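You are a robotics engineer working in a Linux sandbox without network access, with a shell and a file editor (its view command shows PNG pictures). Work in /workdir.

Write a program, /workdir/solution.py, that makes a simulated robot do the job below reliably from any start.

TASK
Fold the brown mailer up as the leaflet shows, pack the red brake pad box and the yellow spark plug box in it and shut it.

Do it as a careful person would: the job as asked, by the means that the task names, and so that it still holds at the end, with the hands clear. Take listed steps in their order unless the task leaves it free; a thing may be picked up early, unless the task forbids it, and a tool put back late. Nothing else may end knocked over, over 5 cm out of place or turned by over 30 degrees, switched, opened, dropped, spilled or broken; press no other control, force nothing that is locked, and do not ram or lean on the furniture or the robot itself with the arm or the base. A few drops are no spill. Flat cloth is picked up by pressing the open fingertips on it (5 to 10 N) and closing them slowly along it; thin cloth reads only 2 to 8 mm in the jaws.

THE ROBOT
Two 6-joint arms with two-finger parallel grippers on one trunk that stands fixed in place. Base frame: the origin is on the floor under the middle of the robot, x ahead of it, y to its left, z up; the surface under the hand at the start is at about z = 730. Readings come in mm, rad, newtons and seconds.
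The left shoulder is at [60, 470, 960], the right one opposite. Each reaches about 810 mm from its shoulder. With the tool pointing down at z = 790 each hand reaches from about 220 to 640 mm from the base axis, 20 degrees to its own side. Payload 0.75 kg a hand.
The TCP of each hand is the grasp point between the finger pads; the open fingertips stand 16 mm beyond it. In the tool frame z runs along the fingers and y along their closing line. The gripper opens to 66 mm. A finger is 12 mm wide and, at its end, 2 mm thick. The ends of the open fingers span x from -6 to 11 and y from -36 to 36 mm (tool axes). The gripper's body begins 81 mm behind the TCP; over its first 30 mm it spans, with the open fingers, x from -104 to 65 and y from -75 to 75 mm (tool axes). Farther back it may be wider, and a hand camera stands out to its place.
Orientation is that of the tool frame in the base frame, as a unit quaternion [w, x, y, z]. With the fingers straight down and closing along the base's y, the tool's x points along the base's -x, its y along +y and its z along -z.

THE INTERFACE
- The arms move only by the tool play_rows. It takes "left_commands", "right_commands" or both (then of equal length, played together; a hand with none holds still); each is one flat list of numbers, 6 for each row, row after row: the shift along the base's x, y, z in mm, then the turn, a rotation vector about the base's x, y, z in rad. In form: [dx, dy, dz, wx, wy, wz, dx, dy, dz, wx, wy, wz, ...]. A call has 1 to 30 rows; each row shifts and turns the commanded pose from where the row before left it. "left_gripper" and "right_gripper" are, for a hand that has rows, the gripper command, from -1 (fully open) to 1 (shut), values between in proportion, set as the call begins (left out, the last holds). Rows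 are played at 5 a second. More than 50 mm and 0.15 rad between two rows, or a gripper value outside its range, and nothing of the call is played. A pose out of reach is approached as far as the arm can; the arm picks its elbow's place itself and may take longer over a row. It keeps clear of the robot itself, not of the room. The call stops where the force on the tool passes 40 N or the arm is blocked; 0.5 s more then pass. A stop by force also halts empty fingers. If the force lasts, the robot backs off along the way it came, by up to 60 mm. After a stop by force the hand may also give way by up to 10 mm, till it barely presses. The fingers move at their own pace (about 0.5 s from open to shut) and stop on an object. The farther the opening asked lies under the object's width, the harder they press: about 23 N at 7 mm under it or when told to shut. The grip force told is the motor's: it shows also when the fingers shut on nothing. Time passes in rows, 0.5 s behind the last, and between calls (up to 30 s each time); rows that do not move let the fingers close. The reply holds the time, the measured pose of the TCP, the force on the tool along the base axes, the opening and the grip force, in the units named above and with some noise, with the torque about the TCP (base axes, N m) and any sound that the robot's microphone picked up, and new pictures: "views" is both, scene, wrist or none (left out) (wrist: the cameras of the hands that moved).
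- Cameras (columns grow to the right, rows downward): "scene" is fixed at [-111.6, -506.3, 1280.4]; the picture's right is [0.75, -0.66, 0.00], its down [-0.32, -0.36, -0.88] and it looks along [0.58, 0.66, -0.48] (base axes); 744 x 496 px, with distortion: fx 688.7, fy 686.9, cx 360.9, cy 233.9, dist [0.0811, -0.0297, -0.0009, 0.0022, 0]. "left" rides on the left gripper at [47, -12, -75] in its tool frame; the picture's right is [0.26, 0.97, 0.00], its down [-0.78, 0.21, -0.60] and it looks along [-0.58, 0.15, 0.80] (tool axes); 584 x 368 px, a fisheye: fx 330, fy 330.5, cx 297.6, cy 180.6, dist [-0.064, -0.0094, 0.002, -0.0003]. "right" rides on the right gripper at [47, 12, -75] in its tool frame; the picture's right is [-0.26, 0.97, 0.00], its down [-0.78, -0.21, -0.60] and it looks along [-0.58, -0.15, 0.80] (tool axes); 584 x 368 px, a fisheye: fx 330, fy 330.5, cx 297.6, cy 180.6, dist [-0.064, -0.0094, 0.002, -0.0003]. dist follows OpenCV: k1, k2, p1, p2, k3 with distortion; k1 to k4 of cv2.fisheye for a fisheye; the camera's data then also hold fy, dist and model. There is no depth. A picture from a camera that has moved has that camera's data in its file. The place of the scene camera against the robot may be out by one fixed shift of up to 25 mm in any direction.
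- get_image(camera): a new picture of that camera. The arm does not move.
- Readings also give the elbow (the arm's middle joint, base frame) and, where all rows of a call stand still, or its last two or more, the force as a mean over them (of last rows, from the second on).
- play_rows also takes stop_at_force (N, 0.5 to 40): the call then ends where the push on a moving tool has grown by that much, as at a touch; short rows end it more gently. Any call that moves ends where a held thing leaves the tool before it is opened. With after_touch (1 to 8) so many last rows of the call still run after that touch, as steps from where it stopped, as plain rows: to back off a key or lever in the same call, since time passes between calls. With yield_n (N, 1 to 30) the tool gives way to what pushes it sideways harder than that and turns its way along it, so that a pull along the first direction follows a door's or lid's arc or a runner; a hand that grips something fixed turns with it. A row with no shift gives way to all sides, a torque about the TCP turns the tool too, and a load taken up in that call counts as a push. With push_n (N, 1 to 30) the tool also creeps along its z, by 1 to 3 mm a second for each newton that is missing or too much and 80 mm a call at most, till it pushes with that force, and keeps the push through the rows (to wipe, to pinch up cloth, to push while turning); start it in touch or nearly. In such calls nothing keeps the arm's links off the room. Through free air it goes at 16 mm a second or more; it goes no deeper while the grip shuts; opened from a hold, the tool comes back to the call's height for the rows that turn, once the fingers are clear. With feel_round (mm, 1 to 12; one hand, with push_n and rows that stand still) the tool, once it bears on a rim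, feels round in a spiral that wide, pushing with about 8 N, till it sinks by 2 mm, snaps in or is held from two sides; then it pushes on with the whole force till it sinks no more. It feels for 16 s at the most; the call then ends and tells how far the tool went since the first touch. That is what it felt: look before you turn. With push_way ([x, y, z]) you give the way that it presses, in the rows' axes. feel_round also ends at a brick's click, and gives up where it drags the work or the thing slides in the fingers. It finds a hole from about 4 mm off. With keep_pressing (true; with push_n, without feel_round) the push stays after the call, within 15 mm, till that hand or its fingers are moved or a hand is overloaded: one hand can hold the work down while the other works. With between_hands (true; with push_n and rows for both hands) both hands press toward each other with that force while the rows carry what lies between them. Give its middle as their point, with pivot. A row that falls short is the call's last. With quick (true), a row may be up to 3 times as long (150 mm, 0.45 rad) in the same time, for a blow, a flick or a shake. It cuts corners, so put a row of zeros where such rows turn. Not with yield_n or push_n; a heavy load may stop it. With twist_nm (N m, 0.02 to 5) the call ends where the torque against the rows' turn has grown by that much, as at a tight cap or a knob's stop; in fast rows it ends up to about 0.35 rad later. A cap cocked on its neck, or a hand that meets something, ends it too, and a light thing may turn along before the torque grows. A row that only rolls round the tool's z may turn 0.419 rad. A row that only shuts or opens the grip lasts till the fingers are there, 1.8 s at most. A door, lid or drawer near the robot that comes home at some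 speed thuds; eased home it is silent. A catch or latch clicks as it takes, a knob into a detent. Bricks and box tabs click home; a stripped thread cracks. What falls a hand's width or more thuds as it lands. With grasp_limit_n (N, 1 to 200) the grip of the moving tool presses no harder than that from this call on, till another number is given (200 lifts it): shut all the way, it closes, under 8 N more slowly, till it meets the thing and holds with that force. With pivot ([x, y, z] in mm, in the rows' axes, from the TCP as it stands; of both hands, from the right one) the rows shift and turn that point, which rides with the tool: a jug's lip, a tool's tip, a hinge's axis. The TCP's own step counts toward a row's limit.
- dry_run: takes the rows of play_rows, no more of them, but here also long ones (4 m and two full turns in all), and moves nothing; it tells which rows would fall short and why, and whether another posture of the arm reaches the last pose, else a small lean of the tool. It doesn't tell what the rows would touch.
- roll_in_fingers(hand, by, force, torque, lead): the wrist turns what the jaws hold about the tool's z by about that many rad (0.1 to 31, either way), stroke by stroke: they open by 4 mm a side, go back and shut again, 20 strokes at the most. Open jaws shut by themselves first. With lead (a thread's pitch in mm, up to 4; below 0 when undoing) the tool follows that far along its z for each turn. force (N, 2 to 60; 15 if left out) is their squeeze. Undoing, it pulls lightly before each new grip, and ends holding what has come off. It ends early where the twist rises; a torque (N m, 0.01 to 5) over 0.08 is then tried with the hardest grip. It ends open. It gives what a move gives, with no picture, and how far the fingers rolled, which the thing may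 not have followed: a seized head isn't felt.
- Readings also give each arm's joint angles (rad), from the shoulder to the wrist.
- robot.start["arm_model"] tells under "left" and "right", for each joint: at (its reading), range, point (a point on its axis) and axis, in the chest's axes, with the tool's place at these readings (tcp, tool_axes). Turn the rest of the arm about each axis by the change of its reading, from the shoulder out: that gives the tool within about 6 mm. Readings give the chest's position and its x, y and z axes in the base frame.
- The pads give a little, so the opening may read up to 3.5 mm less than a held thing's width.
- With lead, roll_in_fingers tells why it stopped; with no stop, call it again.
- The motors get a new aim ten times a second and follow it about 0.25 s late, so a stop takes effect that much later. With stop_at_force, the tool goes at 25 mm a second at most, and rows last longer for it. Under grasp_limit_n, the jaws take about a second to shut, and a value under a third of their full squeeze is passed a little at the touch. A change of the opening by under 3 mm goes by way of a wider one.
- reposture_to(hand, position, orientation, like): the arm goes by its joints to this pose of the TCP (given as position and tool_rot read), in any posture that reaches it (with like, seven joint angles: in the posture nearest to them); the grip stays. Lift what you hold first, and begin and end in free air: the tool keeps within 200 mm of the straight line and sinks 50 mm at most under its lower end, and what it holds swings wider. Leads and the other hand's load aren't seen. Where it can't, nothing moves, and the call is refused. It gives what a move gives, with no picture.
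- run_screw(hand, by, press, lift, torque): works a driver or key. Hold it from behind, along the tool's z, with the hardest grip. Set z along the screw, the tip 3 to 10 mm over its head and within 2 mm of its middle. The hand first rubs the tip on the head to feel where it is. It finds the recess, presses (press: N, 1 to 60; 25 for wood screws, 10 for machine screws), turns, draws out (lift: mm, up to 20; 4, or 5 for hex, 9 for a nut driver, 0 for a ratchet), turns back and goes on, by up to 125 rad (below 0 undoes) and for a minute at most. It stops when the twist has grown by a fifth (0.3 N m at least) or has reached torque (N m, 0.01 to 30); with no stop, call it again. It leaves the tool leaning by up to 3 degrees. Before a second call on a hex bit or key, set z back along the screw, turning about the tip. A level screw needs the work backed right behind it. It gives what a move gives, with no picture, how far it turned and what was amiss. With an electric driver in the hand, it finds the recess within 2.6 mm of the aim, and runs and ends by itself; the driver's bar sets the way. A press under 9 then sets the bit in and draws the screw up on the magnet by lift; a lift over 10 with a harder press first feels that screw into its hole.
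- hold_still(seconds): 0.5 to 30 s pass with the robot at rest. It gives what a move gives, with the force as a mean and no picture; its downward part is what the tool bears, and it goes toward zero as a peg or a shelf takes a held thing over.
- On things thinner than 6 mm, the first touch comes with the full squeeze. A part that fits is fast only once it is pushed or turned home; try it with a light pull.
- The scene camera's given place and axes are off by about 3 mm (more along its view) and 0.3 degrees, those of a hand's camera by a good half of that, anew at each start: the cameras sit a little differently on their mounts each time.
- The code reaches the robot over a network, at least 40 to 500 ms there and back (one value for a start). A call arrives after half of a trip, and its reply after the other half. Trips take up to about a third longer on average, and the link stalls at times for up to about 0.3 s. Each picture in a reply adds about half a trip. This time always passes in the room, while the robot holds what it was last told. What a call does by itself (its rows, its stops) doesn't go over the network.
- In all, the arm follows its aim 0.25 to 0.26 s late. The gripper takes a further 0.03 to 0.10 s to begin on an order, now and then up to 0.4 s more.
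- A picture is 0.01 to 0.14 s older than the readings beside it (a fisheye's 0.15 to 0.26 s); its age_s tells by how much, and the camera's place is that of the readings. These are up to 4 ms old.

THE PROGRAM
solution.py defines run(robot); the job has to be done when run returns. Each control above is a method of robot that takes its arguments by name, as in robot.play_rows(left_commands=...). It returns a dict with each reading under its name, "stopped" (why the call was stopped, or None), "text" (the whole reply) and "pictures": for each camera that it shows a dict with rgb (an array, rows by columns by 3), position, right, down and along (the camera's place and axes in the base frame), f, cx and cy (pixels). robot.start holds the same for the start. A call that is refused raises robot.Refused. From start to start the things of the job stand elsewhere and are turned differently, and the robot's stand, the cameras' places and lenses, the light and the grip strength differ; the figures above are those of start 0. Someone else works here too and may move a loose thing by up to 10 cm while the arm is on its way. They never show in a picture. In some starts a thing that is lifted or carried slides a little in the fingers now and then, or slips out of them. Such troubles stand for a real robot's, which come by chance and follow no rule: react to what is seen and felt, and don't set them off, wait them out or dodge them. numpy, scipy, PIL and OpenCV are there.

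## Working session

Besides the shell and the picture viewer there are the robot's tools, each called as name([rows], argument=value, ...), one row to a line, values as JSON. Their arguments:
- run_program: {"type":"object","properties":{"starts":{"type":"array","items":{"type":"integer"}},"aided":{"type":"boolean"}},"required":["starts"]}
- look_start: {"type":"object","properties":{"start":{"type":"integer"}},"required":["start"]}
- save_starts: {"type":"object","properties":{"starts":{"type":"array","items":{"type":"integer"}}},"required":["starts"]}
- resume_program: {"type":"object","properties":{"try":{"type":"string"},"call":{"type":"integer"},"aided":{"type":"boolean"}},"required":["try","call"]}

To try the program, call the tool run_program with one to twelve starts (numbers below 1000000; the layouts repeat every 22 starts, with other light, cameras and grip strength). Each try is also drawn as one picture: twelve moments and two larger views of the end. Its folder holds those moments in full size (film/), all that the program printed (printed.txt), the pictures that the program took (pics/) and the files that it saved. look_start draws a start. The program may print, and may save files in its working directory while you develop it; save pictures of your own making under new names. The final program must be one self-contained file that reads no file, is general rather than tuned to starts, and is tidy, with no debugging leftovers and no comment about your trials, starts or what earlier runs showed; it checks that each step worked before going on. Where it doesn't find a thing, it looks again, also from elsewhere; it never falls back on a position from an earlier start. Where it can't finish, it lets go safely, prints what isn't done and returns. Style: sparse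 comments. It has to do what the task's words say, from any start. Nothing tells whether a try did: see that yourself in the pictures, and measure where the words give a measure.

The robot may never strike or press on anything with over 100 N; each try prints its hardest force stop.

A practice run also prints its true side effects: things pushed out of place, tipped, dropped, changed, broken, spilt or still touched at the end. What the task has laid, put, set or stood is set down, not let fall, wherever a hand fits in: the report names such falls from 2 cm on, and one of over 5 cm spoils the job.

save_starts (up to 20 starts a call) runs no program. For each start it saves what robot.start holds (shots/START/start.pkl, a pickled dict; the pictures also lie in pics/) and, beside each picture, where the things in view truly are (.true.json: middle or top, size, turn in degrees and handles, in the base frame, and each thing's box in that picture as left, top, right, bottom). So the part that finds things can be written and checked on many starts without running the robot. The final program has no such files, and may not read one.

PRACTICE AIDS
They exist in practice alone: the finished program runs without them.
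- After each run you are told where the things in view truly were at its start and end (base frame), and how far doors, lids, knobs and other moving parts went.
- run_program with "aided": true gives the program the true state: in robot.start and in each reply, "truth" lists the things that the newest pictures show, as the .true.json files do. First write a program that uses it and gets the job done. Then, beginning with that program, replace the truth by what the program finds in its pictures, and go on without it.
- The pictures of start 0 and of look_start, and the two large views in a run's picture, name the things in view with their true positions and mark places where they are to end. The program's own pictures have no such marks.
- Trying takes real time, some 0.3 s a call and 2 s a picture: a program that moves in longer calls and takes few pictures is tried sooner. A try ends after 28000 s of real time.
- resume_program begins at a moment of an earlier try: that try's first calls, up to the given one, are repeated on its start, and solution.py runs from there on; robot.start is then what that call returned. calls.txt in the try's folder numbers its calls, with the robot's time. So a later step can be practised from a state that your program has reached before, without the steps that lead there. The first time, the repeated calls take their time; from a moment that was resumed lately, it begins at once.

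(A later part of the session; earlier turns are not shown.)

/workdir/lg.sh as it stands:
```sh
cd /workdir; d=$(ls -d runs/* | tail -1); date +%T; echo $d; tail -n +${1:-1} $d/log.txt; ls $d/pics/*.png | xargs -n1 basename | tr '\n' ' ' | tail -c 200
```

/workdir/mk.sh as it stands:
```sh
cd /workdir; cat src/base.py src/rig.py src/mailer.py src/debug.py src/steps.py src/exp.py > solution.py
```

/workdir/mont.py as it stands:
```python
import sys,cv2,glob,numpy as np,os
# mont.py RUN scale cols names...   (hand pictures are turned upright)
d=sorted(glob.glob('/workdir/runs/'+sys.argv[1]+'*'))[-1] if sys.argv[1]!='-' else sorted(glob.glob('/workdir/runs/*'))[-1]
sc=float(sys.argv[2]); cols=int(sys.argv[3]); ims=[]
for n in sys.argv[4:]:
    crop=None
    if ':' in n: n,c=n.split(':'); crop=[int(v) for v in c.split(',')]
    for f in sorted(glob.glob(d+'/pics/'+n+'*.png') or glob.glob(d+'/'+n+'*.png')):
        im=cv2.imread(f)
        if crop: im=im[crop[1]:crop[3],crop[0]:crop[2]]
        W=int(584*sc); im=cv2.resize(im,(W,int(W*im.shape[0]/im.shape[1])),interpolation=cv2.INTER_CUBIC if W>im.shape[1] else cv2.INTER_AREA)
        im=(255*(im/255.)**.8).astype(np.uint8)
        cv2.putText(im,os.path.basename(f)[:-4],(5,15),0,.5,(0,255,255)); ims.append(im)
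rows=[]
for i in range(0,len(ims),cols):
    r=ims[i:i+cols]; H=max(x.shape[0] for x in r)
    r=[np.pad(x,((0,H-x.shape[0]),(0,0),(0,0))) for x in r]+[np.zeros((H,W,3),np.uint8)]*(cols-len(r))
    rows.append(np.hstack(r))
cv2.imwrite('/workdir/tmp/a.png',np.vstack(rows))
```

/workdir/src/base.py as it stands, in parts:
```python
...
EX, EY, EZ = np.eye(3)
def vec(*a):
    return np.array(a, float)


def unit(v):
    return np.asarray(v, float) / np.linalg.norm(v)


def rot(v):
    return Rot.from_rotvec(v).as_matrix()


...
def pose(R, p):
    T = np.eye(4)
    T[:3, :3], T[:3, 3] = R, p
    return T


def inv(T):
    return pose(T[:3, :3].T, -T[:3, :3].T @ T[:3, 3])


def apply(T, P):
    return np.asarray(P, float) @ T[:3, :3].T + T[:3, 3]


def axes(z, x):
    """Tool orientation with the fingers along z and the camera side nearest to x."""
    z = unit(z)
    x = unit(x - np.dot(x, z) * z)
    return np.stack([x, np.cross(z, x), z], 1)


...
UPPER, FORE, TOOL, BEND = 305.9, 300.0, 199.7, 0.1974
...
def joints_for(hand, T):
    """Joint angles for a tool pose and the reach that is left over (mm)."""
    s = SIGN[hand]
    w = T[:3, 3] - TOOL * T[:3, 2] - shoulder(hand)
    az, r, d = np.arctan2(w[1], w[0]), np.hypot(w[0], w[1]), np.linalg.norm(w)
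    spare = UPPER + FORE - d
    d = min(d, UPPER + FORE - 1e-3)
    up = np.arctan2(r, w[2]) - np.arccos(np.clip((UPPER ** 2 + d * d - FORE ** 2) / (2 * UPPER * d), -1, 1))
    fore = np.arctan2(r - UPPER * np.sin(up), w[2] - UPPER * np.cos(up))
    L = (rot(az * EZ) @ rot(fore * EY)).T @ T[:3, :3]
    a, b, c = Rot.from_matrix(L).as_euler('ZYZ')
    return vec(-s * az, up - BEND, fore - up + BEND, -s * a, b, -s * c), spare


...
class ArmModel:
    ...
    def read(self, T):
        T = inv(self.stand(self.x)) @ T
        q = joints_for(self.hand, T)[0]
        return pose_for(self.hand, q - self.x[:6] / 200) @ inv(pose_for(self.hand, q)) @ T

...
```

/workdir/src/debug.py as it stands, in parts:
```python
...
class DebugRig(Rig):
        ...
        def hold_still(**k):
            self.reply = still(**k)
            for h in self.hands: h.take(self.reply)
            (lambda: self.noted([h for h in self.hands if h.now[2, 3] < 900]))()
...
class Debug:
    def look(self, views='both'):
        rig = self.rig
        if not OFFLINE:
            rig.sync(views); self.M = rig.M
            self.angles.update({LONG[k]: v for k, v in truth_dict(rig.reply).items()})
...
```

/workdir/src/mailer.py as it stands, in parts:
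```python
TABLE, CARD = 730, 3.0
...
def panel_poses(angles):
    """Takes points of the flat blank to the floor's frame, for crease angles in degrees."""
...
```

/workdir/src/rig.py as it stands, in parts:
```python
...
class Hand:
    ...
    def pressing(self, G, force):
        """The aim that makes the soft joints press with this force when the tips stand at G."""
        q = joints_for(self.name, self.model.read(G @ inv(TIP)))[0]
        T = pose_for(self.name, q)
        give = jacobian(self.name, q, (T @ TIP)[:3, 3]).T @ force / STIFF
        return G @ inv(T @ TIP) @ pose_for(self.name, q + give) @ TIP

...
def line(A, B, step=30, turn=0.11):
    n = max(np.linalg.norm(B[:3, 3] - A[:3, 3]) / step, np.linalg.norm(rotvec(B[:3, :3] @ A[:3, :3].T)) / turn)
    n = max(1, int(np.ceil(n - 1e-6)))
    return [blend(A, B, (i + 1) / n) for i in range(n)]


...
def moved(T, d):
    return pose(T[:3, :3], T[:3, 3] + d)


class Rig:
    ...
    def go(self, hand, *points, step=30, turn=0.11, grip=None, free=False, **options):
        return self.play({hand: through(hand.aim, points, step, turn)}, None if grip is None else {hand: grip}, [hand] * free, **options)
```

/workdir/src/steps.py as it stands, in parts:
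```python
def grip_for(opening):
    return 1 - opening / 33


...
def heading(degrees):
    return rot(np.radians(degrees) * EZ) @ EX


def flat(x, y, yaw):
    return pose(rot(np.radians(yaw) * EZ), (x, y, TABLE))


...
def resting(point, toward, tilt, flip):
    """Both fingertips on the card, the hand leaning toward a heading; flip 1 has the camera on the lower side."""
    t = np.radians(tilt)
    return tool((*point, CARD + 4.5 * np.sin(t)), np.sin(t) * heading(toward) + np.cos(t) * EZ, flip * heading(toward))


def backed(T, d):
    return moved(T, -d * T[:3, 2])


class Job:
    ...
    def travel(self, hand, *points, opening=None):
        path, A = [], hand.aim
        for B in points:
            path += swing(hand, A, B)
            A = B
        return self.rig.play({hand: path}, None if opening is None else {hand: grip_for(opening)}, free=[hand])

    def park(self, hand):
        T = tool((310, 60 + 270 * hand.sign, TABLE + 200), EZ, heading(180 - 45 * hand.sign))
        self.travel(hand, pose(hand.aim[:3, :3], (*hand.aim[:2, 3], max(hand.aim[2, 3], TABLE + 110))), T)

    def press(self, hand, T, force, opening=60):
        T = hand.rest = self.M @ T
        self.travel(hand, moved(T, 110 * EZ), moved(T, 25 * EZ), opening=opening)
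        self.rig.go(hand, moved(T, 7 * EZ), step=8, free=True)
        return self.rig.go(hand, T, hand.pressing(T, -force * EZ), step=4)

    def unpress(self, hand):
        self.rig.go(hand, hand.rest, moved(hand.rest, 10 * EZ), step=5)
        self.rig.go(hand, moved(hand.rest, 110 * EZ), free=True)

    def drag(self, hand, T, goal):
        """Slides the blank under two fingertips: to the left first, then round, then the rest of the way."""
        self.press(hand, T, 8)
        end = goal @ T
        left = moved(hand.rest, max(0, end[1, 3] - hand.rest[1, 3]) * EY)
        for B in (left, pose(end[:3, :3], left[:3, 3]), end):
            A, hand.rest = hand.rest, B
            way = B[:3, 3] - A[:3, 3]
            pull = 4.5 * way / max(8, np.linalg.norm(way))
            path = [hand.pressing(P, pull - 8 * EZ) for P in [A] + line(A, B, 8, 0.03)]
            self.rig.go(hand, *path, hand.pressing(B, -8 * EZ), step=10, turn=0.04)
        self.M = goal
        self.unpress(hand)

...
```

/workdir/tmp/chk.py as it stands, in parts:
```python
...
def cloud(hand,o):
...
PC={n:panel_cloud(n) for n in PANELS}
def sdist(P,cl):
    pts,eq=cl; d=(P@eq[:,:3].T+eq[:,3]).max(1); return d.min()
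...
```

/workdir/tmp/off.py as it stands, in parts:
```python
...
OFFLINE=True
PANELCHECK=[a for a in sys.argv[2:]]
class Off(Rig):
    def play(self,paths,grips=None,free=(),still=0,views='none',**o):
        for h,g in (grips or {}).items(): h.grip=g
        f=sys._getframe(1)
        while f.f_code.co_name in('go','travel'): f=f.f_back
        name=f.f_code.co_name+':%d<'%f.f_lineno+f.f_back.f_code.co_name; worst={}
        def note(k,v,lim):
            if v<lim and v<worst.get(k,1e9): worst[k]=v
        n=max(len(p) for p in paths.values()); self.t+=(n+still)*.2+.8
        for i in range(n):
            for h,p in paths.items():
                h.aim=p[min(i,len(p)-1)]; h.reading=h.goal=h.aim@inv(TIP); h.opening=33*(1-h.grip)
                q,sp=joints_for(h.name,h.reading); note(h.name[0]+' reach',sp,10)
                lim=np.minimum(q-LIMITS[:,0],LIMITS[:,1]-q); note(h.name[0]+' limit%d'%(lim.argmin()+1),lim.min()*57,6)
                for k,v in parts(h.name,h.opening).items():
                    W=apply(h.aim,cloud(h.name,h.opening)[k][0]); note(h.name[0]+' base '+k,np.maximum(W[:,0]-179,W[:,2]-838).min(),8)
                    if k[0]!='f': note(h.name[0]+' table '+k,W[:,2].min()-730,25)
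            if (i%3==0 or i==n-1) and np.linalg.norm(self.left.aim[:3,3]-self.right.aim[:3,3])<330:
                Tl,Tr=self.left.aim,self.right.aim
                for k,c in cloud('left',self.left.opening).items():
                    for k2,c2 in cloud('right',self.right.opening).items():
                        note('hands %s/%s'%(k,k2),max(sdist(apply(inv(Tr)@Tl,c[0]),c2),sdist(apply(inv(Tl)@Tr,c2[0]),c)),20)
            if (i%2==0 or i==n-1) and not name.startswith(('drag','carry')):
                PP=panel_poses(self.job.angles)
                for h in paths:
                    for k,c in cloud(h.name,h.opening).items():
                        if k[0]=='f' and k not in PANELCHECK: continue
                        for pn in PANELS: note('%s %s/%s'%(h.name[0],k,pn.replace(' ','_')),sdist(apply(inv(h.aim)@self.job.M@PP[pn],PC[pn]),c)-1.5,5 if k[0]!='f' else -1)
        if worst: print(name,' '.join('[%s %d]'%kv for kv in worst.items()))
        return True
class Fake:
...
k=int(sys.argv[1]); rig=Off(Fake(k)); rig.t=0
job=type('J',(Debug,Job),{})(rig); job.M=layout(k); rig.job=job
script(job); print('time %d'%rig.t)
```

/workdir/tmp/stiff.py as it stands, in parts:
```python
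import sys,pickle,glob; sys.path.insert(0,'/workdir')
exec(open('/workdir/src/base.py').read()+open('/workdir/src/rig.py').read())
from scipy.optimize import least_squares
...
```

```bash
cd /workdir
cp src/steps.py src/steps_crack.py
python3 - <<'E'
import re
s=open('/workdir/src/base.py').read()
s=s.replace("fore = np.arctan2(r - UPPER * np.sin(up), w[2] - UPPER * np.cos(up))","fore = np.arctan2(r - UPPER * np.sin(up), w[2] - UPPER * np.cos(up)) % (2 * np.pi)")
open('/workdir/src/base.py','w').write(s)
s=open('/workdir/src/steps.py').read()
s=s[:s.index('    def drag(')]
s+='''    def drag(self, hand, T, shift):
        """Slides the blank under two fingertips."""
        self.press(hand, T, 8)
        A, hand.rest = hand.rest, moved(hand.rest, shift)
        path = [hand.pressing(P, 4.5 * unit(shift) - 8 * EZ) for P in [A] + line(A, hand.rest, 10)]
        self.rig.go(hand, *path, hand.pressing(hand.rest, -8 * EZ), step=12)
        self.M = moved(self.M, shift)
        self.unpress(hand)

    def overhang(self):
        for _ in range(4):
            short = self.edge + 16 - apply(self.M, (84, 116, 0))[1]
            if short < 9:
                break
            self.drag(self.L, resting((35, 60), 0, 0, -1), short * EY)
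            self.look()

    def lift_wall(self, wall, goal):
        """Pinches the wall's left ear where it overhangs the table, lays the blank at goal and bends the wall up."""
        L, s = self.L, 1 if wall == 'back' else -1
        grasp = pose(axes(-heading(90 - 12 * s), s * EX), (84 * s, 116, CARD / 2))
        at = lambda M, angle, ear=15: M @ panel_poses({wall: angle, 'left %s ear' % wall: ear})['left %s ear' % wall] @ grasp
        T = moved(at(self.M, 0), -5 * EZ)
        self.travel(L, moved(T, vec(0, 70, 90)), moved(T, 55 * EY), opening=44)
        self.rig.go(L, T, step=12, free=True)
        self.rig.go(L, T, grip=1, still=5, views='both')
        path = [at(self.M, a) for a in (6, 12, 18)] + [at(M, 22) for M in line(self.M, goal, 12, 0.06)]
        self.rig.go(L, *path, views='both')
        self.M = goal
        self.rig.go(L, *[at(goal, a) for a in np.arange(28, 95, 6)], still=10, views='both')
        self.rig.go(L, *[at(goal, a, 5) for a in np.arange(88, 49, -6)])
        self.rig.go(L, L.aim, grip=grip_for(30), still=3)
        self.rig.go(L, backed(L.aim, 50), free=True, views='both')
        self.angles[wall] = 50
'''
open('/workdir/src/steps.py','w').write(s)
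E
cat > src/exp.py <<'E'


START, STATE = 4, None
def script(j):
    L, R = j.L, j.R
    j.edge = 303
    j.park(R)
    j.overhang()
    goal = flat(385, j.edge - 102, 0)
    j.lift_wall('back', goal)
    j.look()
    j.lift_wall('front', j.M)
    j.look()
E
sh mk.sh; sed -i "s/not name.startswith(('drag','carry'))/not name.startswith(('drag','carry','lift_wall'))/" tmp/off.py; for k in 4 1 10 6 20; do echo == $k; python3 tmp/off.py $k; done
```

```text
== 4
lift_wall:492<script [l table rail -47] [l table eye -5] [l table d405 12] [l table mount 13] [l table motor -2]
lift_wall:493<script [l table rail -47] [l table eye -5] [l table d405 12] [l table mount 13] [l table motor -2]
lift_wall:494<script [l table rail -47] [l table eye -5] [l table d405 12] [l table mount 13] [l table motor -2]
lift_wall:496<script [l table rail -37] [l table eye 9] [l table d405 -4] [l table mount 17] [l table motor 8]
lift_wall:498<script [l table rail -28] [l table d405 -66] [l table mount -5] [l table motor 16]
lift_wall:499<script [l table rail -28] [l table d405 -63] [l table mount -6] [l table motor 6]
lift_wall:500<script [l table rail -28] [l table d405 -54] [l table mount -6] [l table motor 6]
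lift_wall:501<script [l table rail -22] [l table d405 -48] [l table mount -1] [l table motor 12]
lift_wall:492<script [l table rail -47] [l table d405 -48] [l table mount 5] [l table motor -2] [l table eye 17]
lift_wall:493<script [l table rail -47] [l table eye 17] [l table d405 12] [l table mount 13] [l table motor -2]
lift_wall:494<script [l table rail -47] [l table eye 17] [l table d405 12] [l table mount 13] [l table motor -2]
lift_wall:496<script [l table rail -37] [l table d405 -4] [l table mount 17] [l table motor 8]
lift_wall:498<script [l table rail -28] [l table d405 -66] [l table mount -5] [l table motor 16]
lift_wall:499<script [l table rail -28] [l table d405 -63] [l table mount -6] [l table motor 6]
lift_wall:500<script [l table rail -28] [l table d405 -54] [l table mount -6] [l table motor 6]
lift_wall:501<script [l table rail -22] [l table d405 -48] [l table mount -1] [l table motor 12]
time 61
== 1
lift_wall:492<script [l table rail -47] [l table eye -5] [l table d405 12] [l table mount 13] [l table motor -2]
lift_wall:493<script [l table rail -47] [l table eye -5] [l table d405 12] [l table mount 13] [l table motor -2]
lift_wall:494<script [l table rail -47] [l table eye -5] [l table d405 12] [l table mount 13] [l table motor -2]
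lift_wall:496<script [l table rail -37] [l table eye 9] [l table d405 -4] [l table mount 17] [l table motor 8] [l base d405 2]
lift_wall:498<script [l table rail -28] [l table d405 -66] [l table mount -5] [l table motor 16]
lift_wall:499<script [l table rail -28] [l table d405 -63] [l table mount -6] [l table motor 6]
lift_wall:500<script [l table rail -28] [l table d405 -54] [l table mount -6] [l table motor 6]
lift_wall:501<script [l table rail -22] [l table d405 -48] [l table mount -1] [l table motor 12]
lift_wall:492<script [l table rail -47] [l table d405 -48] [l table mount 5] [l table motor -2] [l table eye 17]
lift_wall:493<script [l table rail -47] [l table eye 17] [l table d405 12] [l table mount 13] [l table motor -2]
lift_wall:494<script [l table rail -47] [l table eye 17] [l table d405 12] [l table mount 13] [l table motor -2]
lift_wall:496<script [l table rail -37] [l table d405 -4] [l table mount 17] [l table motor 8]
lift_wall:498<script [l table rail -28] [l table d405 -66] [l table mount -5] [l table motor 16]
lift_wall:499<script [l table rail -28] [l table d405 -63] [l table mount -6] [l table motor 6]
lift_wall:500<script [l table rail -28] [l table d405 -54] [l table mount -6] [l table motor 6]
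lift_wall:501<script [l table rail -22] [l table d405 -48] [l table mount -1] [l table motor 12]
time 60
== 10
lift_wall:492<script [l table rail -47] [l limit2 -2] [l table eye -5] [l table d405 12] [l table mount 13] [l table motor -2]
lift_wall:493<script [l limit2 -2] [l table rail -47] [l table eye -5] [l table d405 12] [l table mount 13] [l table motor -2]
lift_wall:494<script [l limit2 -1] [l table rail -47] [l table eye -5] [l table d405 12] [l table mount 13] [l table motor -2]
lift_wall:496<script [l limit2 1] [l table rail -37] [l table eye 9] [l table d405 -4] [l table mount 17] [l table motor 8]
lift_wall:498<script [l table rail -28] [l table d405 -66] [l table mount -5] [l table motor 16]
lift_wall:499<script [l table rail -28] [l table d405 -63] [l table mount -6] [l table motor 6]
lift_wall:500<script [l table rail -28] [l table d405 -54] [l table mount -6] [l table motor 6]
lift_wall:501<script [l table rail -22] [l table d405 -48] [l table mount -1] [l table motor 12]
lift_wall:492<script [l table rail -47] [l table d405 -48] [l table mount 5] [l table motor -2] [l table eye 17]
lift_wall:493<script [l table rail -47] [l table eye 17] [l table d405 12] [l table mount 13] [l table motor -2]
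lift_wall:494<script [l table rail -47] [l table eye 17] [l table d405 12] [l table mount 13] [l table motor -2]
lift_wall:496<script [l table rail -37] [l table d405 -4] [l table mount 17] [l table motor 8]
lift_wall:498<script [l table rail -28] [l table d405 -66] [l table mount -5] [l table motor 16]
lift_wall:499<script [l table rail -28] [l table d405 -63] [l table mount -6] [l table motor 6]
lift_wall:500<script [l table rail -28] [l table d405 -54] [l table mount -6] [l table motor 6]
lift_wall:501<script [l table rail -22] [l table d405 -48] [l table mount -1] [l table motor 12]
time 61
== 6
lift_wall:492<script [l table rail -47] [l table eye -5] [l table d405 12] [l table mount 13] [l table motor -2]
lift_wall:493<script [l table rail -47] [l table eye -5] [l table d405 12] [l table mount 13] [l table motor -2]
lift_wall:494<script [l table rail -47] [l table eye -5] [l table d405 12] [l table mount 13] [l table motor -2]
lift_wall:496<script [l table rail -37] [l table eye 9] [l table d405 -4] [l table mount 17] [l table motor 8] [l base d405 -4]
lift_wall:498<script [l table rail -28] [l table d405 -66] [l table mount -5] [l table motor 16]
lift_wall:499<script [l table rail -28] [l table d405 -63] [l table mount -6] [l table motor 6]
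lift_wall:500<script [l table rail -28] [l table d405 -54] [l table mount -6] [l table motor 6]
lift_wall:501<script [l table rail -22] [l table d405 -48] [l table mount -1] [l table motor 12]
lift_wall:492<script [l table rail -47] [l table d405 -48] [l table mount 5] [l table motor -2] [l table eye 17]
lift_wall:493<script [l table rail -47] [l table eye 17] [l table d405 12] [l table mount 13] [l table motor -2]
lift_wall:494<script [l table rail -47] [l table eye 17] [l table d405 12] [l table mount 13] [l table motor -2]
lift_wall:496<script [l table rail -37] [l table d405 -4] [l table mount 17] [l table motor 8]
lift_wall:498<script [l table rail -28] [l table d405 -66] [l table mount -5] [l table motor 16]
lift_wall:499<script [l table rail -28] [l table d405 -63] [l table mount -6] [l table motor 6]
lift_wall:500<script [l table rail -28] [l table d405 -54] [l table mount -6] [l table motor 6]
lift_wall:501<script [l table rail -22] [l table d405 -48] [l table mount -1] [l table motor 12]
time 61
== 20
lift_wall:492<script [l table rail -47] [l limit2 -1] [l table eye -5] [l table d405 12] [l table mount 13] [l table motor -2]
lift_wall:493<script [l limit2 0] [l table rail -47] [l table eye -5] [l table d405 12] [l table mount 13] [l table motor -2]
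lift_wall:494<script [l limit2 0] [l table rail -47] [l table eye -5] [l table d405 12] [l table mount 13] [l table motor -2]
lift_wall:496<script [l limit2 2] [l table rail -37] [l table eye 9] [l table d405 -4] [l table mount 17] [l table motor 8]
lift_wall:498<script [l table rail -28] [l table d405 -66] [l table mount -5] [l table motor 16]
lift_wall:499<script [l table rail -28] [l table d405 -63] [l table mount -6] [l table motor 6]
lift_wall:500<script [l table rail -28] [l table d405 -54] [l table mount -6] [l table motor 6]
lift_wall:501<script [l table rail -22] [l table d405 -48] [l table mount -1] [l table motor 12]
lift_wall:492<script [l table rail -47] [l table d405 -48] [l table mount 5] [l table motor -2] [l table eye 17]
lift_wall:493<script [l table rail -47] [l table eye 17] [l table d405 12] [l table mount 13] [l table motor -2]
lift_wall:494<script [l table rail -47] [l table eye 17] [l table d405 12] [l table mount 13] [l table motor -2]
lift_wall:496<script [l table rail -37] [l table d405 -4] [l table mount 17] [l table motor 8]
lift_wall:498<script [l table rail -28] [l table d405 -66] [l table mount -5] [l table motor 16]
lift_wall:499<script [l table rail -28] [l table d405 -63] [l table mount -6] [l table motor 6]
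lift_wall:500<script [l table rail -28] [l table d405 -54] [l table mount -6] [l table motor 6]
lift_wall:501<script [l table rail -22] [l table d405 -48] [l table mount -1] [l table motor 12]
time 60
```

```bash
cd /workdir && python3 - <<'E'
s=open('tmp/off.py').read()
s=s.replace("if k[0]!='f': note(h.name[0]+' table '+k,W[:,2].min()-730,25)","if k[0]!='f': note(h.name[0]+' table '+k,np.maximum(W[:,2]-730,W[:,1]-self.job.edge).min(),15)")
s=s.replace("worst={}\n","worst=self.W.setdefault(name if VERB else name.split(':')[0]+'<%d'%f.f_back.f_lineno,{})\n")
s=s.replace("        if worst: print(name,' '.join('[%s %d]'%kv for kv in worst.items()))\n","")
s=s.replace("PANELCHECK=[a for a in sys.argv[2:]]","PANELCHECK=[a for a in sys.argv[2:]]; VERB='v' in PANELCHECK")
s=s.replace("rig.t=0","rig.t=0; rig.W={}").replace("script(job); print","script(job)\nfor n,w in rig.W.items():\n    if w: print(n,' '.join('[%s %d]'%kv for kv in w.items()))\nprint")
open('tmp/off.py','w').write(s)
E
python3 tmp/off.py 4
```

```text
time 61
```

run_program(starts=[4], aided=true)

```text
start 4: the program ran to its end; ended at 77 s after 33 calls; force stops 0; side effects: none; picture: runs/030_start4/film.png
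truly, at the start (base frame, mm): brown mailer middle [306.0, 24.0, 731.0], turned -98.0 degrees; red brake pad box middle [545.0, -137.0, 741.0], turned 14.0 degrees; brown mailer inside top [310.0, 24.0, 733.0], turned -98.0 degrees; yellow spark plug box middle [524.0, -251.0, 741.0], turned 76.0 degrees; round orange lens middle [405.0, -300.0, 754.0], turned -90.0 degrees; round orange lens middle [305.0, -300.0, 754.0], turned -90.0 degrees; chrome reflector bowl middle [370.0, -385.0, 741.0], turned -90.0 degrees; blue jet kit box middle [324.0, -230.0, 739.0], turned -90.0 degrees; large white bulb middle [280.0, -417.0, 757.0], turned -90.0 degrees; brown mailer left outer wall middle [324.0, 146.0, 731.0], turned to -0.0 degrees (shut 90.0, open 0.0); brown mailer left back ear middle [400.0, 124.0, 731.0], turned to 0.0 degrees (shut 90.0, open 0.0); brown mailer back wall middle [386.0, 13.0, 731.0], turned to -0.0 degrees (shut 90.0, open 0.0); black lamp housing middle [485.0, -435.0, 744.0], turned -90.0 degrees; brown mailer left wall top middle [328.0, 178.0, 731.0], turned to -0.0 degrees (shut 90.0, open 0.0); red reflector button middle [360.0, -457.0, 737.0], turned -90.0 degrees; brown mailer left front ear middle [244.0, 147.0, 731.0], turned to -0.0 degrees (shut 90.0, open 0.0)
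truly, at the end (base frame, mm): brown mailer middle [389.0, 205.0, 731.0], turned -90.0 degrees; red brake pad box middle [545.0, -137.0, 741.0], turned 14.0 degrees; brown mailer inside top [393.0, 205.0, 733.0], turned -90.0 degrees; yellow spark plug box middle [524.0, -251.0, 741.0], turned 76.0 degrees; brown mailer left front ear middle [320.0, 318.0, 752.0], turned to 0.9 degrees (shut 90.0, open 0.0); brown mailer left inner wall middle [390.0, 391.0, 731.0], turned to -0.0 degrees (shut 90.0, open 0.0); brown mailer left wall top middle [390.0, 360.0, 731.0], turned to -0.0 degrees (shut 90.0, open 0.0); brown mailer left outer wall middle [390.0, 327.0, 731.0], turned to -0.3 degrees (shut 90.0, open 0.0); brown mailer left back ear middle [461.0, 317.0, 750.0], turned to 0.8 degrees (shut 90.0, open 0.0); brown mailer front wall middle [318.0, 205.0, 753.0], turned to 48.8 degrees (shut 90.0, open 0.0); round orange lens middle [305.0, -300.0, 754.0], turned -90.0 degrees; blue jet kit box middle [324.0, -230.0, 739.0], turned -90.0 degrees; brown mailer left lid wing middle [521.0, 307.0, 804.0], turned to 0.3 degrees (shut 90.0, open 0.0); round orange lens middle [405.0, -300.0, 754.0], turned -90.0 degrees; brown mailer back wall middle [462.0, 204.0, 751.0], turned to 42.4 degrees (shut 90.0, open 0.0); brown mailer lid middle [520.0, 204.0, 804.0], turned to -0.1 degrees (shut 90.0, open 0.0)
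truly, parts that move: brown mailer left outer wall turns from 90 (shut) to 0 (open) degrees: -0 at the start, -0.3 to 0.2 on the way, -0.3 at the end; brown mailer left back ear turns from 90 (shut) to 0 (open) degrees: 0 at the start, 0 to 14 on the way, 0.8 at the end; brown mailer back wall turns from 90 (shut) to 0 (open) degrees: -0 at the start, -0 to 92.3 on the way, 42.4 at the end; brown mailer left wall top turns from 90 (shut) to 0 (open) degrees: -0 at the start, -0 to -0 on the way, -0 at the end; brown mailer left front ear turns from 90 (shut) to 0 (open) degrees: -0 at the start, -0 to 14.1 on the way, 0.9 at the end; brown mailer right inner wall turns from 90 (shut) to 0 (open) degrees: -0 at the start, -0 to -0 on the way, -0 at the end; brown mailer right wall top turns from 90 (shut) to 0 (open) degrees: -0 at the start, -0 to -0 on the way, -0 at the end; brown mailer right outer wall turns from 90 (shut) to 0 (open) degrees: -0 at the start, -0 to -0 on the way, 0 at the end
```

```bash
cd /workdir && sh lg.sh
```

```text
19:23:16
runs/030_start4
1 park r [ 39.2 -232.5 199.6] d[ 1 -1 0] F[0 1 5] o66 g0  M306,24,731 -8 t0
2 press l [34.6 58.9 27.2] d[-1 -1 -1] F[ 1 -2 3] o60 g0  
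3 press l [36.9 60.4 9.3] d[ 2 1 -1] F[ 1 -1 4] o60 g0  
4 press l [34.4 59. 3.7] d[ 5 -5 10] F[-5 6 14] o60 g0  
5 drag l [30.3 72.9 3.8] d[ 5 -4 5] F[0 0 2] o60 g0  M310,200,732 -7 t0
6 unpress l [30.8 73.8 11.4] d[ 1 -1 -2] F[ 4 -2 -7] o60 g0  
7 unpress l [ 27.8 75.8 111. ] d[-2 1 -2] F[ 0 -1 -7] o60 g0  
8 look l [ 30. 73. 113.8] d[ 0 -2 1] F[ 1 -1 -5] o60 g0  
9 press l [34.3 58.4 30. ] d[-1 -2 2] F[ 1 -1 4] o60 g0  
10 press l [33.2 61.8 8.8] d[-2 2 -1] F[-3 1 3] o60 g0  
11 press l [37.2 58.3 3.9] d[ 7 -4 6] F[ 3 -1 14] o60 g0  M310,200,731 -7 t0
12 drag l [36.1 53.7 4. ] d[ 8 -4 6] F[ 0 1 -1] o60 g0  M312,219,732 -8 t0
13 unpress l [36. 54.8 11.7] d[ 3 -1 -1] F[ 1 0 -8] o60 g0  M312,218,732 -8 t0
14 unpress l [ 36.7 54.7 112.2] d[ 4 -1 -1] F[ 0 1 -6] o60 g0  
15 look l [ 33.4 54.9 113. ] d[ 1 -1 0] F[ 8 -4 -5] o60 g0  
16 lift_wall l [ 75.6 170.4 6. ] d[-1 1 3] F[-7 -1 5] o44 g0  
17 lift_wall l [ 83.3 113.4 1.4] d[-1 -2 -2] F[ 8 2 -9] o44 g0  
18 lift_wall l [ 83.7 112.5 6.9] d[ 2 -2 4] F[ 7 1 -5] o2 g33  M314,219,731 -8 t0 lbe=13
19 lift_wall l [ 80.7 113.1 21.7] d[ 2 -1 2] F[-5 0 7] o2 g33  M386,202,733 0 t2 B=17 F=2 lbe=14
20 lift_wall l [ 44.1 113. 35.9] d[3 0 2] F[-1 1 7] o2 g33  M389,202,733 2 t1 B=92 lbe=13
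21 lift_wall l [ 69.5 113.8 30.5] d[3 1 2] F[-5 -2 6] o2 g33  M389,204,731 0 t0 B=52 lbe=4
22 lift_wall l [ 68.8 112.6 29.2] d[2 0 1] F[-6 -1 6] o30 g0  B=45 lbe=1
23 lift_wall l [ 71.4 162.5 37.8] d[ 1 1 -2] F[-1 0 -5] o30 g0  
24 look l [ 69.7 159.5 40.2] d[ 0 -2 1] F[ 7 3 -8] o30 g0  
25 lift_wall l [-81.1 170.3 5.7] d[3 0 2] F[-2 -1 6] o44 g0  
26 lift_wall l [-85.1 114.1 2.2] d[-1 -1 -1] F[4 3 2] o44 g0  
27 lift_wall l [-84.6 113.5 5.7] d[-1 -2 2] F[-3 0 10] o2 g33  M388,203,732 0 t0 B=44 F=-0 lfe=12
28 lift_wall l [-82.2 112.6 22.6] d[1 0 3] F[-5 0 -2] o2 g33  M391,206,734 0 t3 F=15 lfe=14
29 lift_wall l [-47.1 113.2 35.7] d[0 1 2] F[-4 -1 6] o2 g33  M391,206,732 -1 t1 F=91
30 lift_wall l [-71.7 113.6 29.8] d[-1 0 1] F[4 1 2] o2 g33  M389,205,732 0 t1 B=42 F=52 lfe=4
31 lift_wall l [-71.6 114. 28.6] d[-1 0 0] F[3 1 2] o30 g0  M389,205,731 0 t0 F=49 lfe=1
32 lift_wall l [-75. 163.9 38.5] d[ 0 1 -1] F[-4 -1 -7] o30 g0  
33 look l [-74.4 162.1 40.2] d[ 0 -1 1] F[ 3 2 -9] o30 g0  
_scene.png 027_left.png 027_scene.png 028_left.png 028_scene.png 032_left.png 032_scene.png 033_left.png 033_scene.png 034_left.png 034_scene.png 037_left.png 037_scene.png 038_left.png 038_scene.png 
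```

```bash
cd /workdir && ls runs/030_start4/pics/*.png | xargs -n1 basename | tr '\n' ' '; python3 mont.py - 0.9 3 021_left 021_scene 023_left 027_left 037_left 038_scene
```

```text
000_left.png 000_right.png 000_scene.png 010_left.png 010_scene.png 018_left.png 018_scene.png 022_left.png 022_scene.png 023_left.png 023_scene.png 024_left.png 024_scene.png 027_left.png 027_scene.png 028_left.png 028_scene.png 032_left.png 032_scene.png 033_left.png 033_scene.png 034_left.png 034_scene.png 037_left.png 037_scene.png 038_left.png 038_scene.png 
```

View /workdir/tmp/a.png

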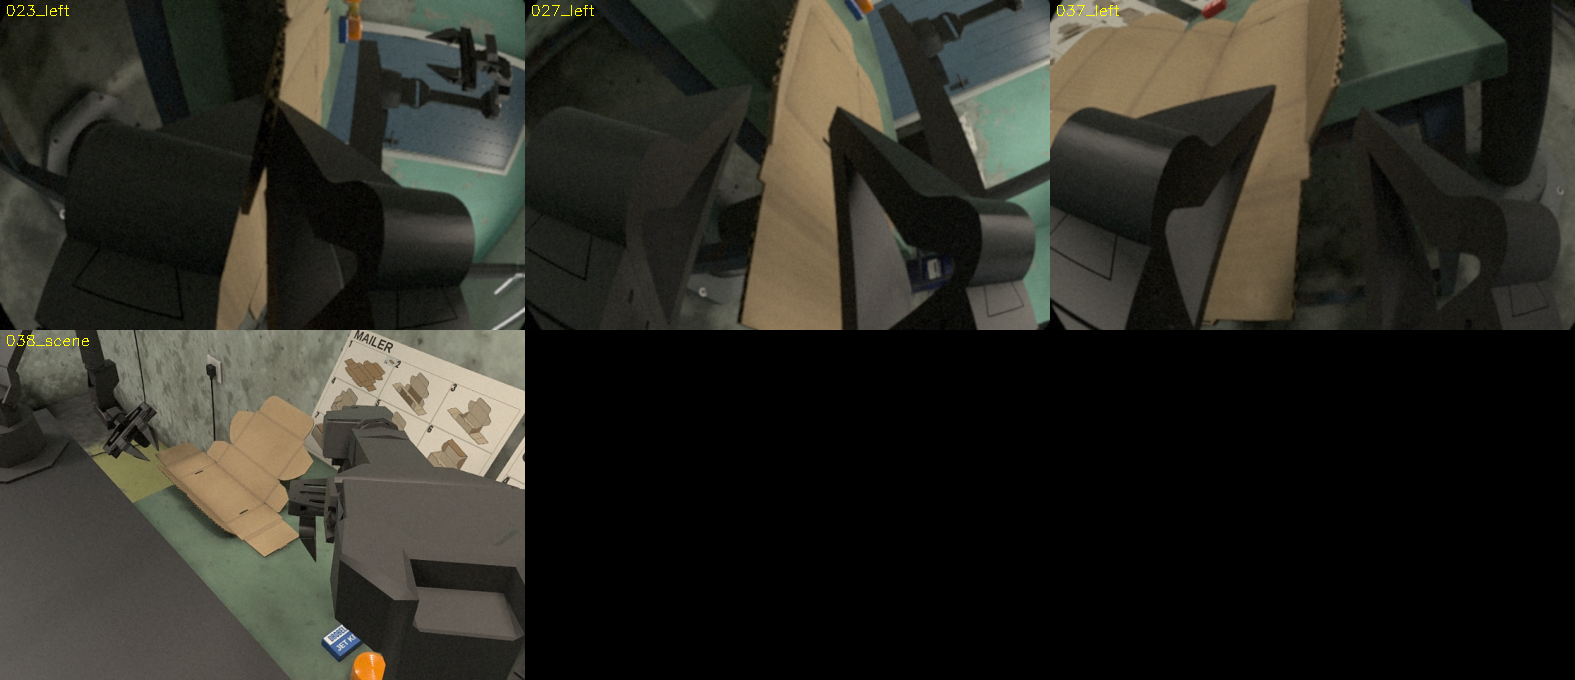

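```bash
cd /workdir && cat > tmp/t.py <<'E'
exec(open('/workdir/tmp/chk.py').read())
def heading(d): return rot(np.radians(d)*EZ)@EX
FL=np.vstack([PC['left '+n] for n in('outer','top','inner')])
cl=cloud('left',3); tree={k:cKDTree(c[0]) for k,c in cl.items()}
def clear(s,u,v,skew,ang,ear):
    wall='back' if s>0 else 'front'
    T=panel_poses({wall:ang,'left %s ear'%wall:ear})['left %s ear'%wall]@pose(axes(-heading(90-skew*s),s*EX),(u*s,v,1.5))
    P=apply(inv(T),FL); out={}
    for k,c in cl.items():
        d=sdist(P,c); out[k]=(d if d<0 else tree[k].query(P)[0].min())-1.5
    return out
for u,v in((84,116),(88,118),(88,122),(92,118)):
  for skew in(0,12,24,36):
    for ear in(0,-10,-20):
        w={}
        for a in(100,115,130,140,150):
            for k,d in clear(1,u,v,skew,a,ear).items(): w[k]=min(w.get(k,99),d)
        print(u,v,skew,ear,' '.join('%s %d'%kv for kv in w.items() if kv[1]<12))
E
python3 tmp/t.py
```

```text
84 116 0 0 f+1 -12 f-1 4 rail -12
84 116 0 -10 f+1 -6 rail -6
84 116 0 -20 f+1 5 rail 0
84 116 12 0 f+1 -10 f-1 9 rail -13
84 116 12 -10 f+1 0 rail -6
84 116 12 -20 f+1 11 rail 3
84 116 24 0 f+1 -6 rail -16
84 116 24 -10 f+1 5 rail -9
84 116 24 -20 rail 5
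84 116 36 0 f+1 -1 rail -16
84 116 36 -10 f+1 11 rail -9
84 116 36 -20 rail 7
88 118 0 0 f+1 -12 f-1 4 rail -10
88 118 0 -10 f+1 -4 rail -4
88 118 0 -20 f+1 7 rail 2
88 118 12 0 f+1 -9 f-1 11 rail -12
88 118 12 -10 f+1 1 rail -4
88 118 12 -20 rail 6
88 118 24 0 f+1 -4 rail -16
88 118 24 -10 f+1 7 rail -7
88 118 24 -20 rail 8
88 118 36 0 f+1 0 rail -16
88 118 36 -10 rail -7
88 118 36 -20 rail 10
88 122 0 0 f+1 -12 f-1 4 rail -6
88 122 0 -10 f+1 -4 rail 0
88 122 0 -20 f+1 8 rail 5
88 122 12 0 f+1 -9 f-1 11 rail -8
88 122 12 -10 f+1 2 rail 0
88 122 12 -20 rail 10
88 122 24 0 f+1 -4 rail -14
88 122 24 -10 f+1 8 rail -5
88 122 24 -20 
88 122 36 0 f+1 0 rail -13
88 122 36 -10 rail -5
88 122 36 -20 
92 118 0 0 f+1 -12 f-1 6 rail -10
92 118 0 -10 f+1 -3 rail -4
92 118 0 -20 f+1 9 rail 2
92 118 12 0 f+1 -7 rail -11
92 118 12 -10 f+1 3 rail -3
92 118 12 -20 rail 7
92 118 24 0 f+1 -3 rail -16
92 118 24 -10 f+1 9 rail -6
92 118 24 -20 rail 10
92 118 36 0 f+1 2 rail -14
92 118 36 -10 rail -6
92 118 36 -20 
```

```bash
cd /workdir && python3 - <<'E'
s=open('/workdir/src/steps.py').read()
s=s[:s.index('    def lift_wall(')]
s+='''    def lift_wall(self, wall, goal):
        """Pinches the wall's left ear where it overhangs the table, lays the blank at goal and creases the wall."""
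        L, s, ear = self.L, 1 if wall == 'back' else -1, 'left %s ear' % wall
        grasp = pose(axes(-heading(90 - 15 * s), s * EX), (85 * s, 119, CARD / 2))
        at = lambda M, a: M @ panel_poses({wall: a, ear: np.interp(a, (30, 110, 140), (14, 0, -14))})[ear] @ grasp
        T = moved(at(self.M, 0), -5 * EZ)
        self.travel(L, moved(T, vec(0, 70, 90)), moved(T, 55 * EY), opening=44)
        self.rig.go(L, T, step=12, free=True)
        self.rig.go(L, T, grip=1, still=5)
        path = [at(self.M, a) for a in (6, 12, 18)] + [at(M, 22) for M in line(self.M, goal, 12, 0.06)]
        self.rig.go(L, *path)
        self.M = goal
        self.rig.go(L, *[at(goal, a) for a in np.arange(30, 121, 6)], views='both')
        self.rig.go(L, *[at(goal, a) for a in np.linspace(124, 149, 6)], views='both')
        self.rig.robot.hold_still(seconds=12)
        self.rig.go(L, *[at(goal, a) for a in np.linspace(143, 90, 10)])
        self.rig.go(L, L.aim, grip=grip_for(30), still=3)
        self.rig.go(L, backed(L.aim, 50), free=True, views='both')
        self.angles[wall] = 88
'''
open('/workdir/src/steps.py','w').write(s)
E
cat > src/exp.py <<'E'


START, STATE = 4, ('030_start4', 15)
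def script(j):
    L, R = j.L, j.R
    j.edge = 303
    goal = flat(392, j.edge - 102, 0)
    j.lift_wall('back', goal)
    j.look()
    j.lift_wall('front', j.M)
    j.look()
E
sh mk.sh; cat runs/030_start4/calls.txt | sed -n 14,18p | cut -c1-100
```

```text
14 27.2 s play_rows
15 28.1 s play_rows
16 35.0 s play_rows
17 36.9 s play_rows
18 38.8 s play_rows
```

resume_program(try="030_start4", call=15, aided=true)

```text
start 4: the program ran to its end; ended at 107 s after 22 calls; force stops 0; side effects: none; picture: runs/031_start4/film.png
truly, at the start (base frame, mm): brown mailer middle [306.0, 24.0, 731.0], turned -98.0 degrees; red brake pad box middle [545.0, -137.0, 741.0], turned 14.0 degrees; brown mailer inside top [310.0, 24.0, 733.0], turned -98.0 degrees; yellow spark plug box middle [524.0, -251.0, 741.0], turned 76.0 degrees; round orange lens middle [405.0, -300.0, 754.0], turned -90.0 degrees; round orange lens middle [305.0, -300.0, 754.0], turned -90.0 degrees; chrome reflector bowl middle [370.0, -385.0, 741.0], turned -90.0 degrees; blue jet kit box middle [324.0, -230.0, 739.0], turned -90.0 degrees; large white bulb middle [280.0, -417.0, 757.0], turned -90.0 degrees; brown mailer left outer wall middle [324.0, 146.0, 731.0], turned to -0.0 degrees (shut 90.0, open 0.0); brown mailer left back ear middle [400.0, 124.0, 731.0], turned to 0.0 degrees (shut 90.0, open 0.0); brown mailer back wall middle [386.0, 13.0, 731.0], turned to -0.0 degrees (shut 90.0, open 0.0); black lamp housing middle [485.0, -435.0, 744.0], turned -90.0 degrees; brown mailer left wall top middle [328.0, 178.0, 731.0], turned to -0.0 degrees (shut 90.0, open 0.0); red reflector button middle [360.0, -457.0, 737.0], turned -90.0 degrees; brown mailer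 left front ear middle [244.0, 147.0, 731.0], turned to -0.0 degrees (shut 90.0, open 0.0)
truly, at the end (base frame, mm): brown mailer middle [396.0, 204.0, 732.0], turned -91.0 degrees; red brake pad box middle [545.0, -137.0, 741.0], turned 14.0 degrees; brown mailer inside top [400.0, 204.0, 733.0], turned -91.0 degrees; yellow spark plug box middle [524.0, -251.0, 741.0], turned 76.0 degrees; brown mailer left inner wall middle [398.0, 390.0, 733.0], turned to 0.4 degrees (shut 90.0, open 0.0); brown mailer left wall top middle [398.0, 358.0, 732.0], turned to 0.5 degrees (shut 90.0, open 0.0); brown mailer left front ear middle [343.0, 317.0, 759.0], turned to 1.1 degrees (shut 90.0, open 0.0); brown mailer left outer wall middle [397.0, 326.0, 732.0], turned to 0.5 degrees (shut 90.0, open 0.0); brown mailer left back ear middle [454.0, 316.0, 759.0], turned to 1.1 degrees (shut 90.0, open 0.0); brown mailer left lid wing middle [471.0, 306.0, 837.0], turned to 0.3 degrees (shut 90.0, open 0.0); brown mailer front wall middle [341.0, 204.0, 760.0], turned to 83.3 degrees (shut 90.0, open 0.0); round orange lens middle [305.0, -300.0, 754.0], turned -90.0 degrees; blue jet kit box middle [324.0, -230.0, 739.0], turned -90.0 degrees; brown mailer back wall middle [454.0, 203.0, 760.0], turned to 77.6 degrees (shut 90.0, open 0.0); round orange lens middle [405.0, -300.0, 754.0], turned -90.0 degrees; brown mailer lid middle [471.0, 203.0, 837.0], turned to 0.4 degrees (shut 90.0, open 0.0)
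truly, parts that move: brown mailer left outer wall turns from 90 (shut) to 0 (open) degrees: -0 at the start, -5.1 to 0.8 on the way, 0.5 at the end; brown mailer left back ear turns from 90 (shut) to 0 (open) degrees: 0 at the start, -13.4 to 13.2 on the way, 1.1 at the end; brown mailer back wall turns from 90 (shut) to 0 (open) degrees: -0 at the start, -0 to 140.9 on the way, 77.6 at the end; brown mailer left wall top turns from 90 (shut) to 0 (open) degrees: -0 at the start, -2.3 to 0.5 on the way, 0.5 at the end; brown mailer left front ear turns from 90 (shut) to 0 (open) degrees: -0 at the start, -11.5 to 13 on the way, 1.1 at the end; brown mailer right inner wall turns from 90 (shut) to 0 (open) degrees: -0 at the start, -0 to -0 on the way, -0 at the end; brown mailer right wall top turns from 90 (shut) to 0 (open) degrees: -0 at the start, -0 to -0 on the way, -0 at the end; brown mailer right outer wall turns from 90 (shut) to 0 (open) degrees: -0 at the start, -0 to -0 on the way, 0 at the end
```

```bash
cd /workdir && sh lg.sh
```

```text
19:27:51
runs/031_start4
16 lift_wall l [ 74. 170.3 6.1] d[-1 1 3] F[-7 -2 6] o44 g0  M312,218,732 -8 t0
17 lift_wall l [ 82.1 112.8 2.1] d[ 0 -2 -1] F[ 8 3 -10] o44 g0  
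18 lift_wall l [ 82.5 112.1 6.4] d[ 1 -2 3] F[ 5 1 -4] o2 g33  M313,219,731 -8 t0 lbe=12
19 lift_wall l [ 79.1 112.6 22.4] d[ 0 -1 2] F[-9 -2 6] o2 g33  M393,206,734 0 t3 B=16 F=3 lbe=13
20 lift_wall l [ 35.9 112.8 32.3] d[ 1 -2 1] F[ 0 0 -5] o2 g33  M394,205,732 0 t0 B=118 F=1 lbe=-4
21 lift_wall l [ 28.2 112.8 28.6] d[3 0 4] F[5 0 7] o3 g33  M395,206,733 1 t1 B=138 lbe=-11 li=-2 lo=-5 lt=-2
22 hold_still l [ 27.2 112.8 26.9] d[2 1 2] F[2 1 6] o2 g33  M395,207,734 1 t2 B=141 lbe=-13 lo=-4
23 lift_wall l [ 48.7 113.3 35.4] d[1 0 0] F[-5 -1 4] o2 g33  M393,207,734 -1 t2 B=89 lbe=4 li=-0 lo=-2 lt=-0
24 lift_wall l [ 48.7 113.6 35.8] d[2 0 1] F[-3 0 2] o30 g0  M394,206,732 -1 t0 B=82 lbe=1
25 lift_wall l [ 45.1 162.9 47.7] d[2 1 0] F[-2 -1 -6] o30 g0  
26 look l [ 43.6 161.3 47.8] d[ 0 -1 0] F[ 7 3 -9] o30 g0  
27 lift_wall l [-86.2 172.1 3.8] d[-1 -1 0] F[-1 -1 6] o44 g0  
28 lift_wall l [-83.5 119.1 2.9] d[ 2 1 -1] F[3 2 2] o44 g0  
29 lift_wall l [-83.6 118.7 6.6] d[1 0 3] F[ 2 1 -4] o2 g33  M394,206,732 0 t0 B=81 F=0 lfe=12
30 lift_wall l [-80.6 118.3 22.8] d[2 0 2] F[-3 -1 -3] o2 g33  M395,205,734 -1 t3 F=16 lfe=13
31 lift_wall l [-41.4 119. 33.7] d[ 0 -2 2] F[ 5 1 -8] o2 g33  M397,204,734 -1 t2 B=80 F=116 lfe=-4
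32 lift_wall l [-34.2 118.5 29.1] d[ 0 -2 4] F[-7 0 10] o3 g33  M398,204,733 -2 t2 F=138 lfe=-11
33 hold_still l [-33.3 118.9 28. ] d[ 0 -2 3] F[-3 -1 8] o2 g32  M399,203,733 -1 t2 F=140
34 lift_wall l [-52. 119.5 35.8] d[ 1 -1 1] F[ 6 1 -9] o2 g33  M396,204,737 -1 t3 B=78 F=88 lfe=4 lo=1
35 lift_wall l [-52.4 120.2 36.4] d[ 0 -1 1] F[ 5 1 -9] o30 g0  M396,204,732 -1 t0 F=83 lfe=1
36 lift_wall l [-48.4 169.2 47.2] d[ 1 -1 -1] F[-3 -1 -6] o30 g0  
37 look l [-50.8 169.3 48.1] d[-1 0 0] F[ 5 1 -9] o30 g0  
_scene.png 028_left.png 028_scene.png 034_left.png 034_scene.png 035_left.png 035_scene.png 041_left.png 041_scene.png 042_left.png 042_scene.png 048_left.png 048_scene.png 049_left.png 049_scene.png 
```

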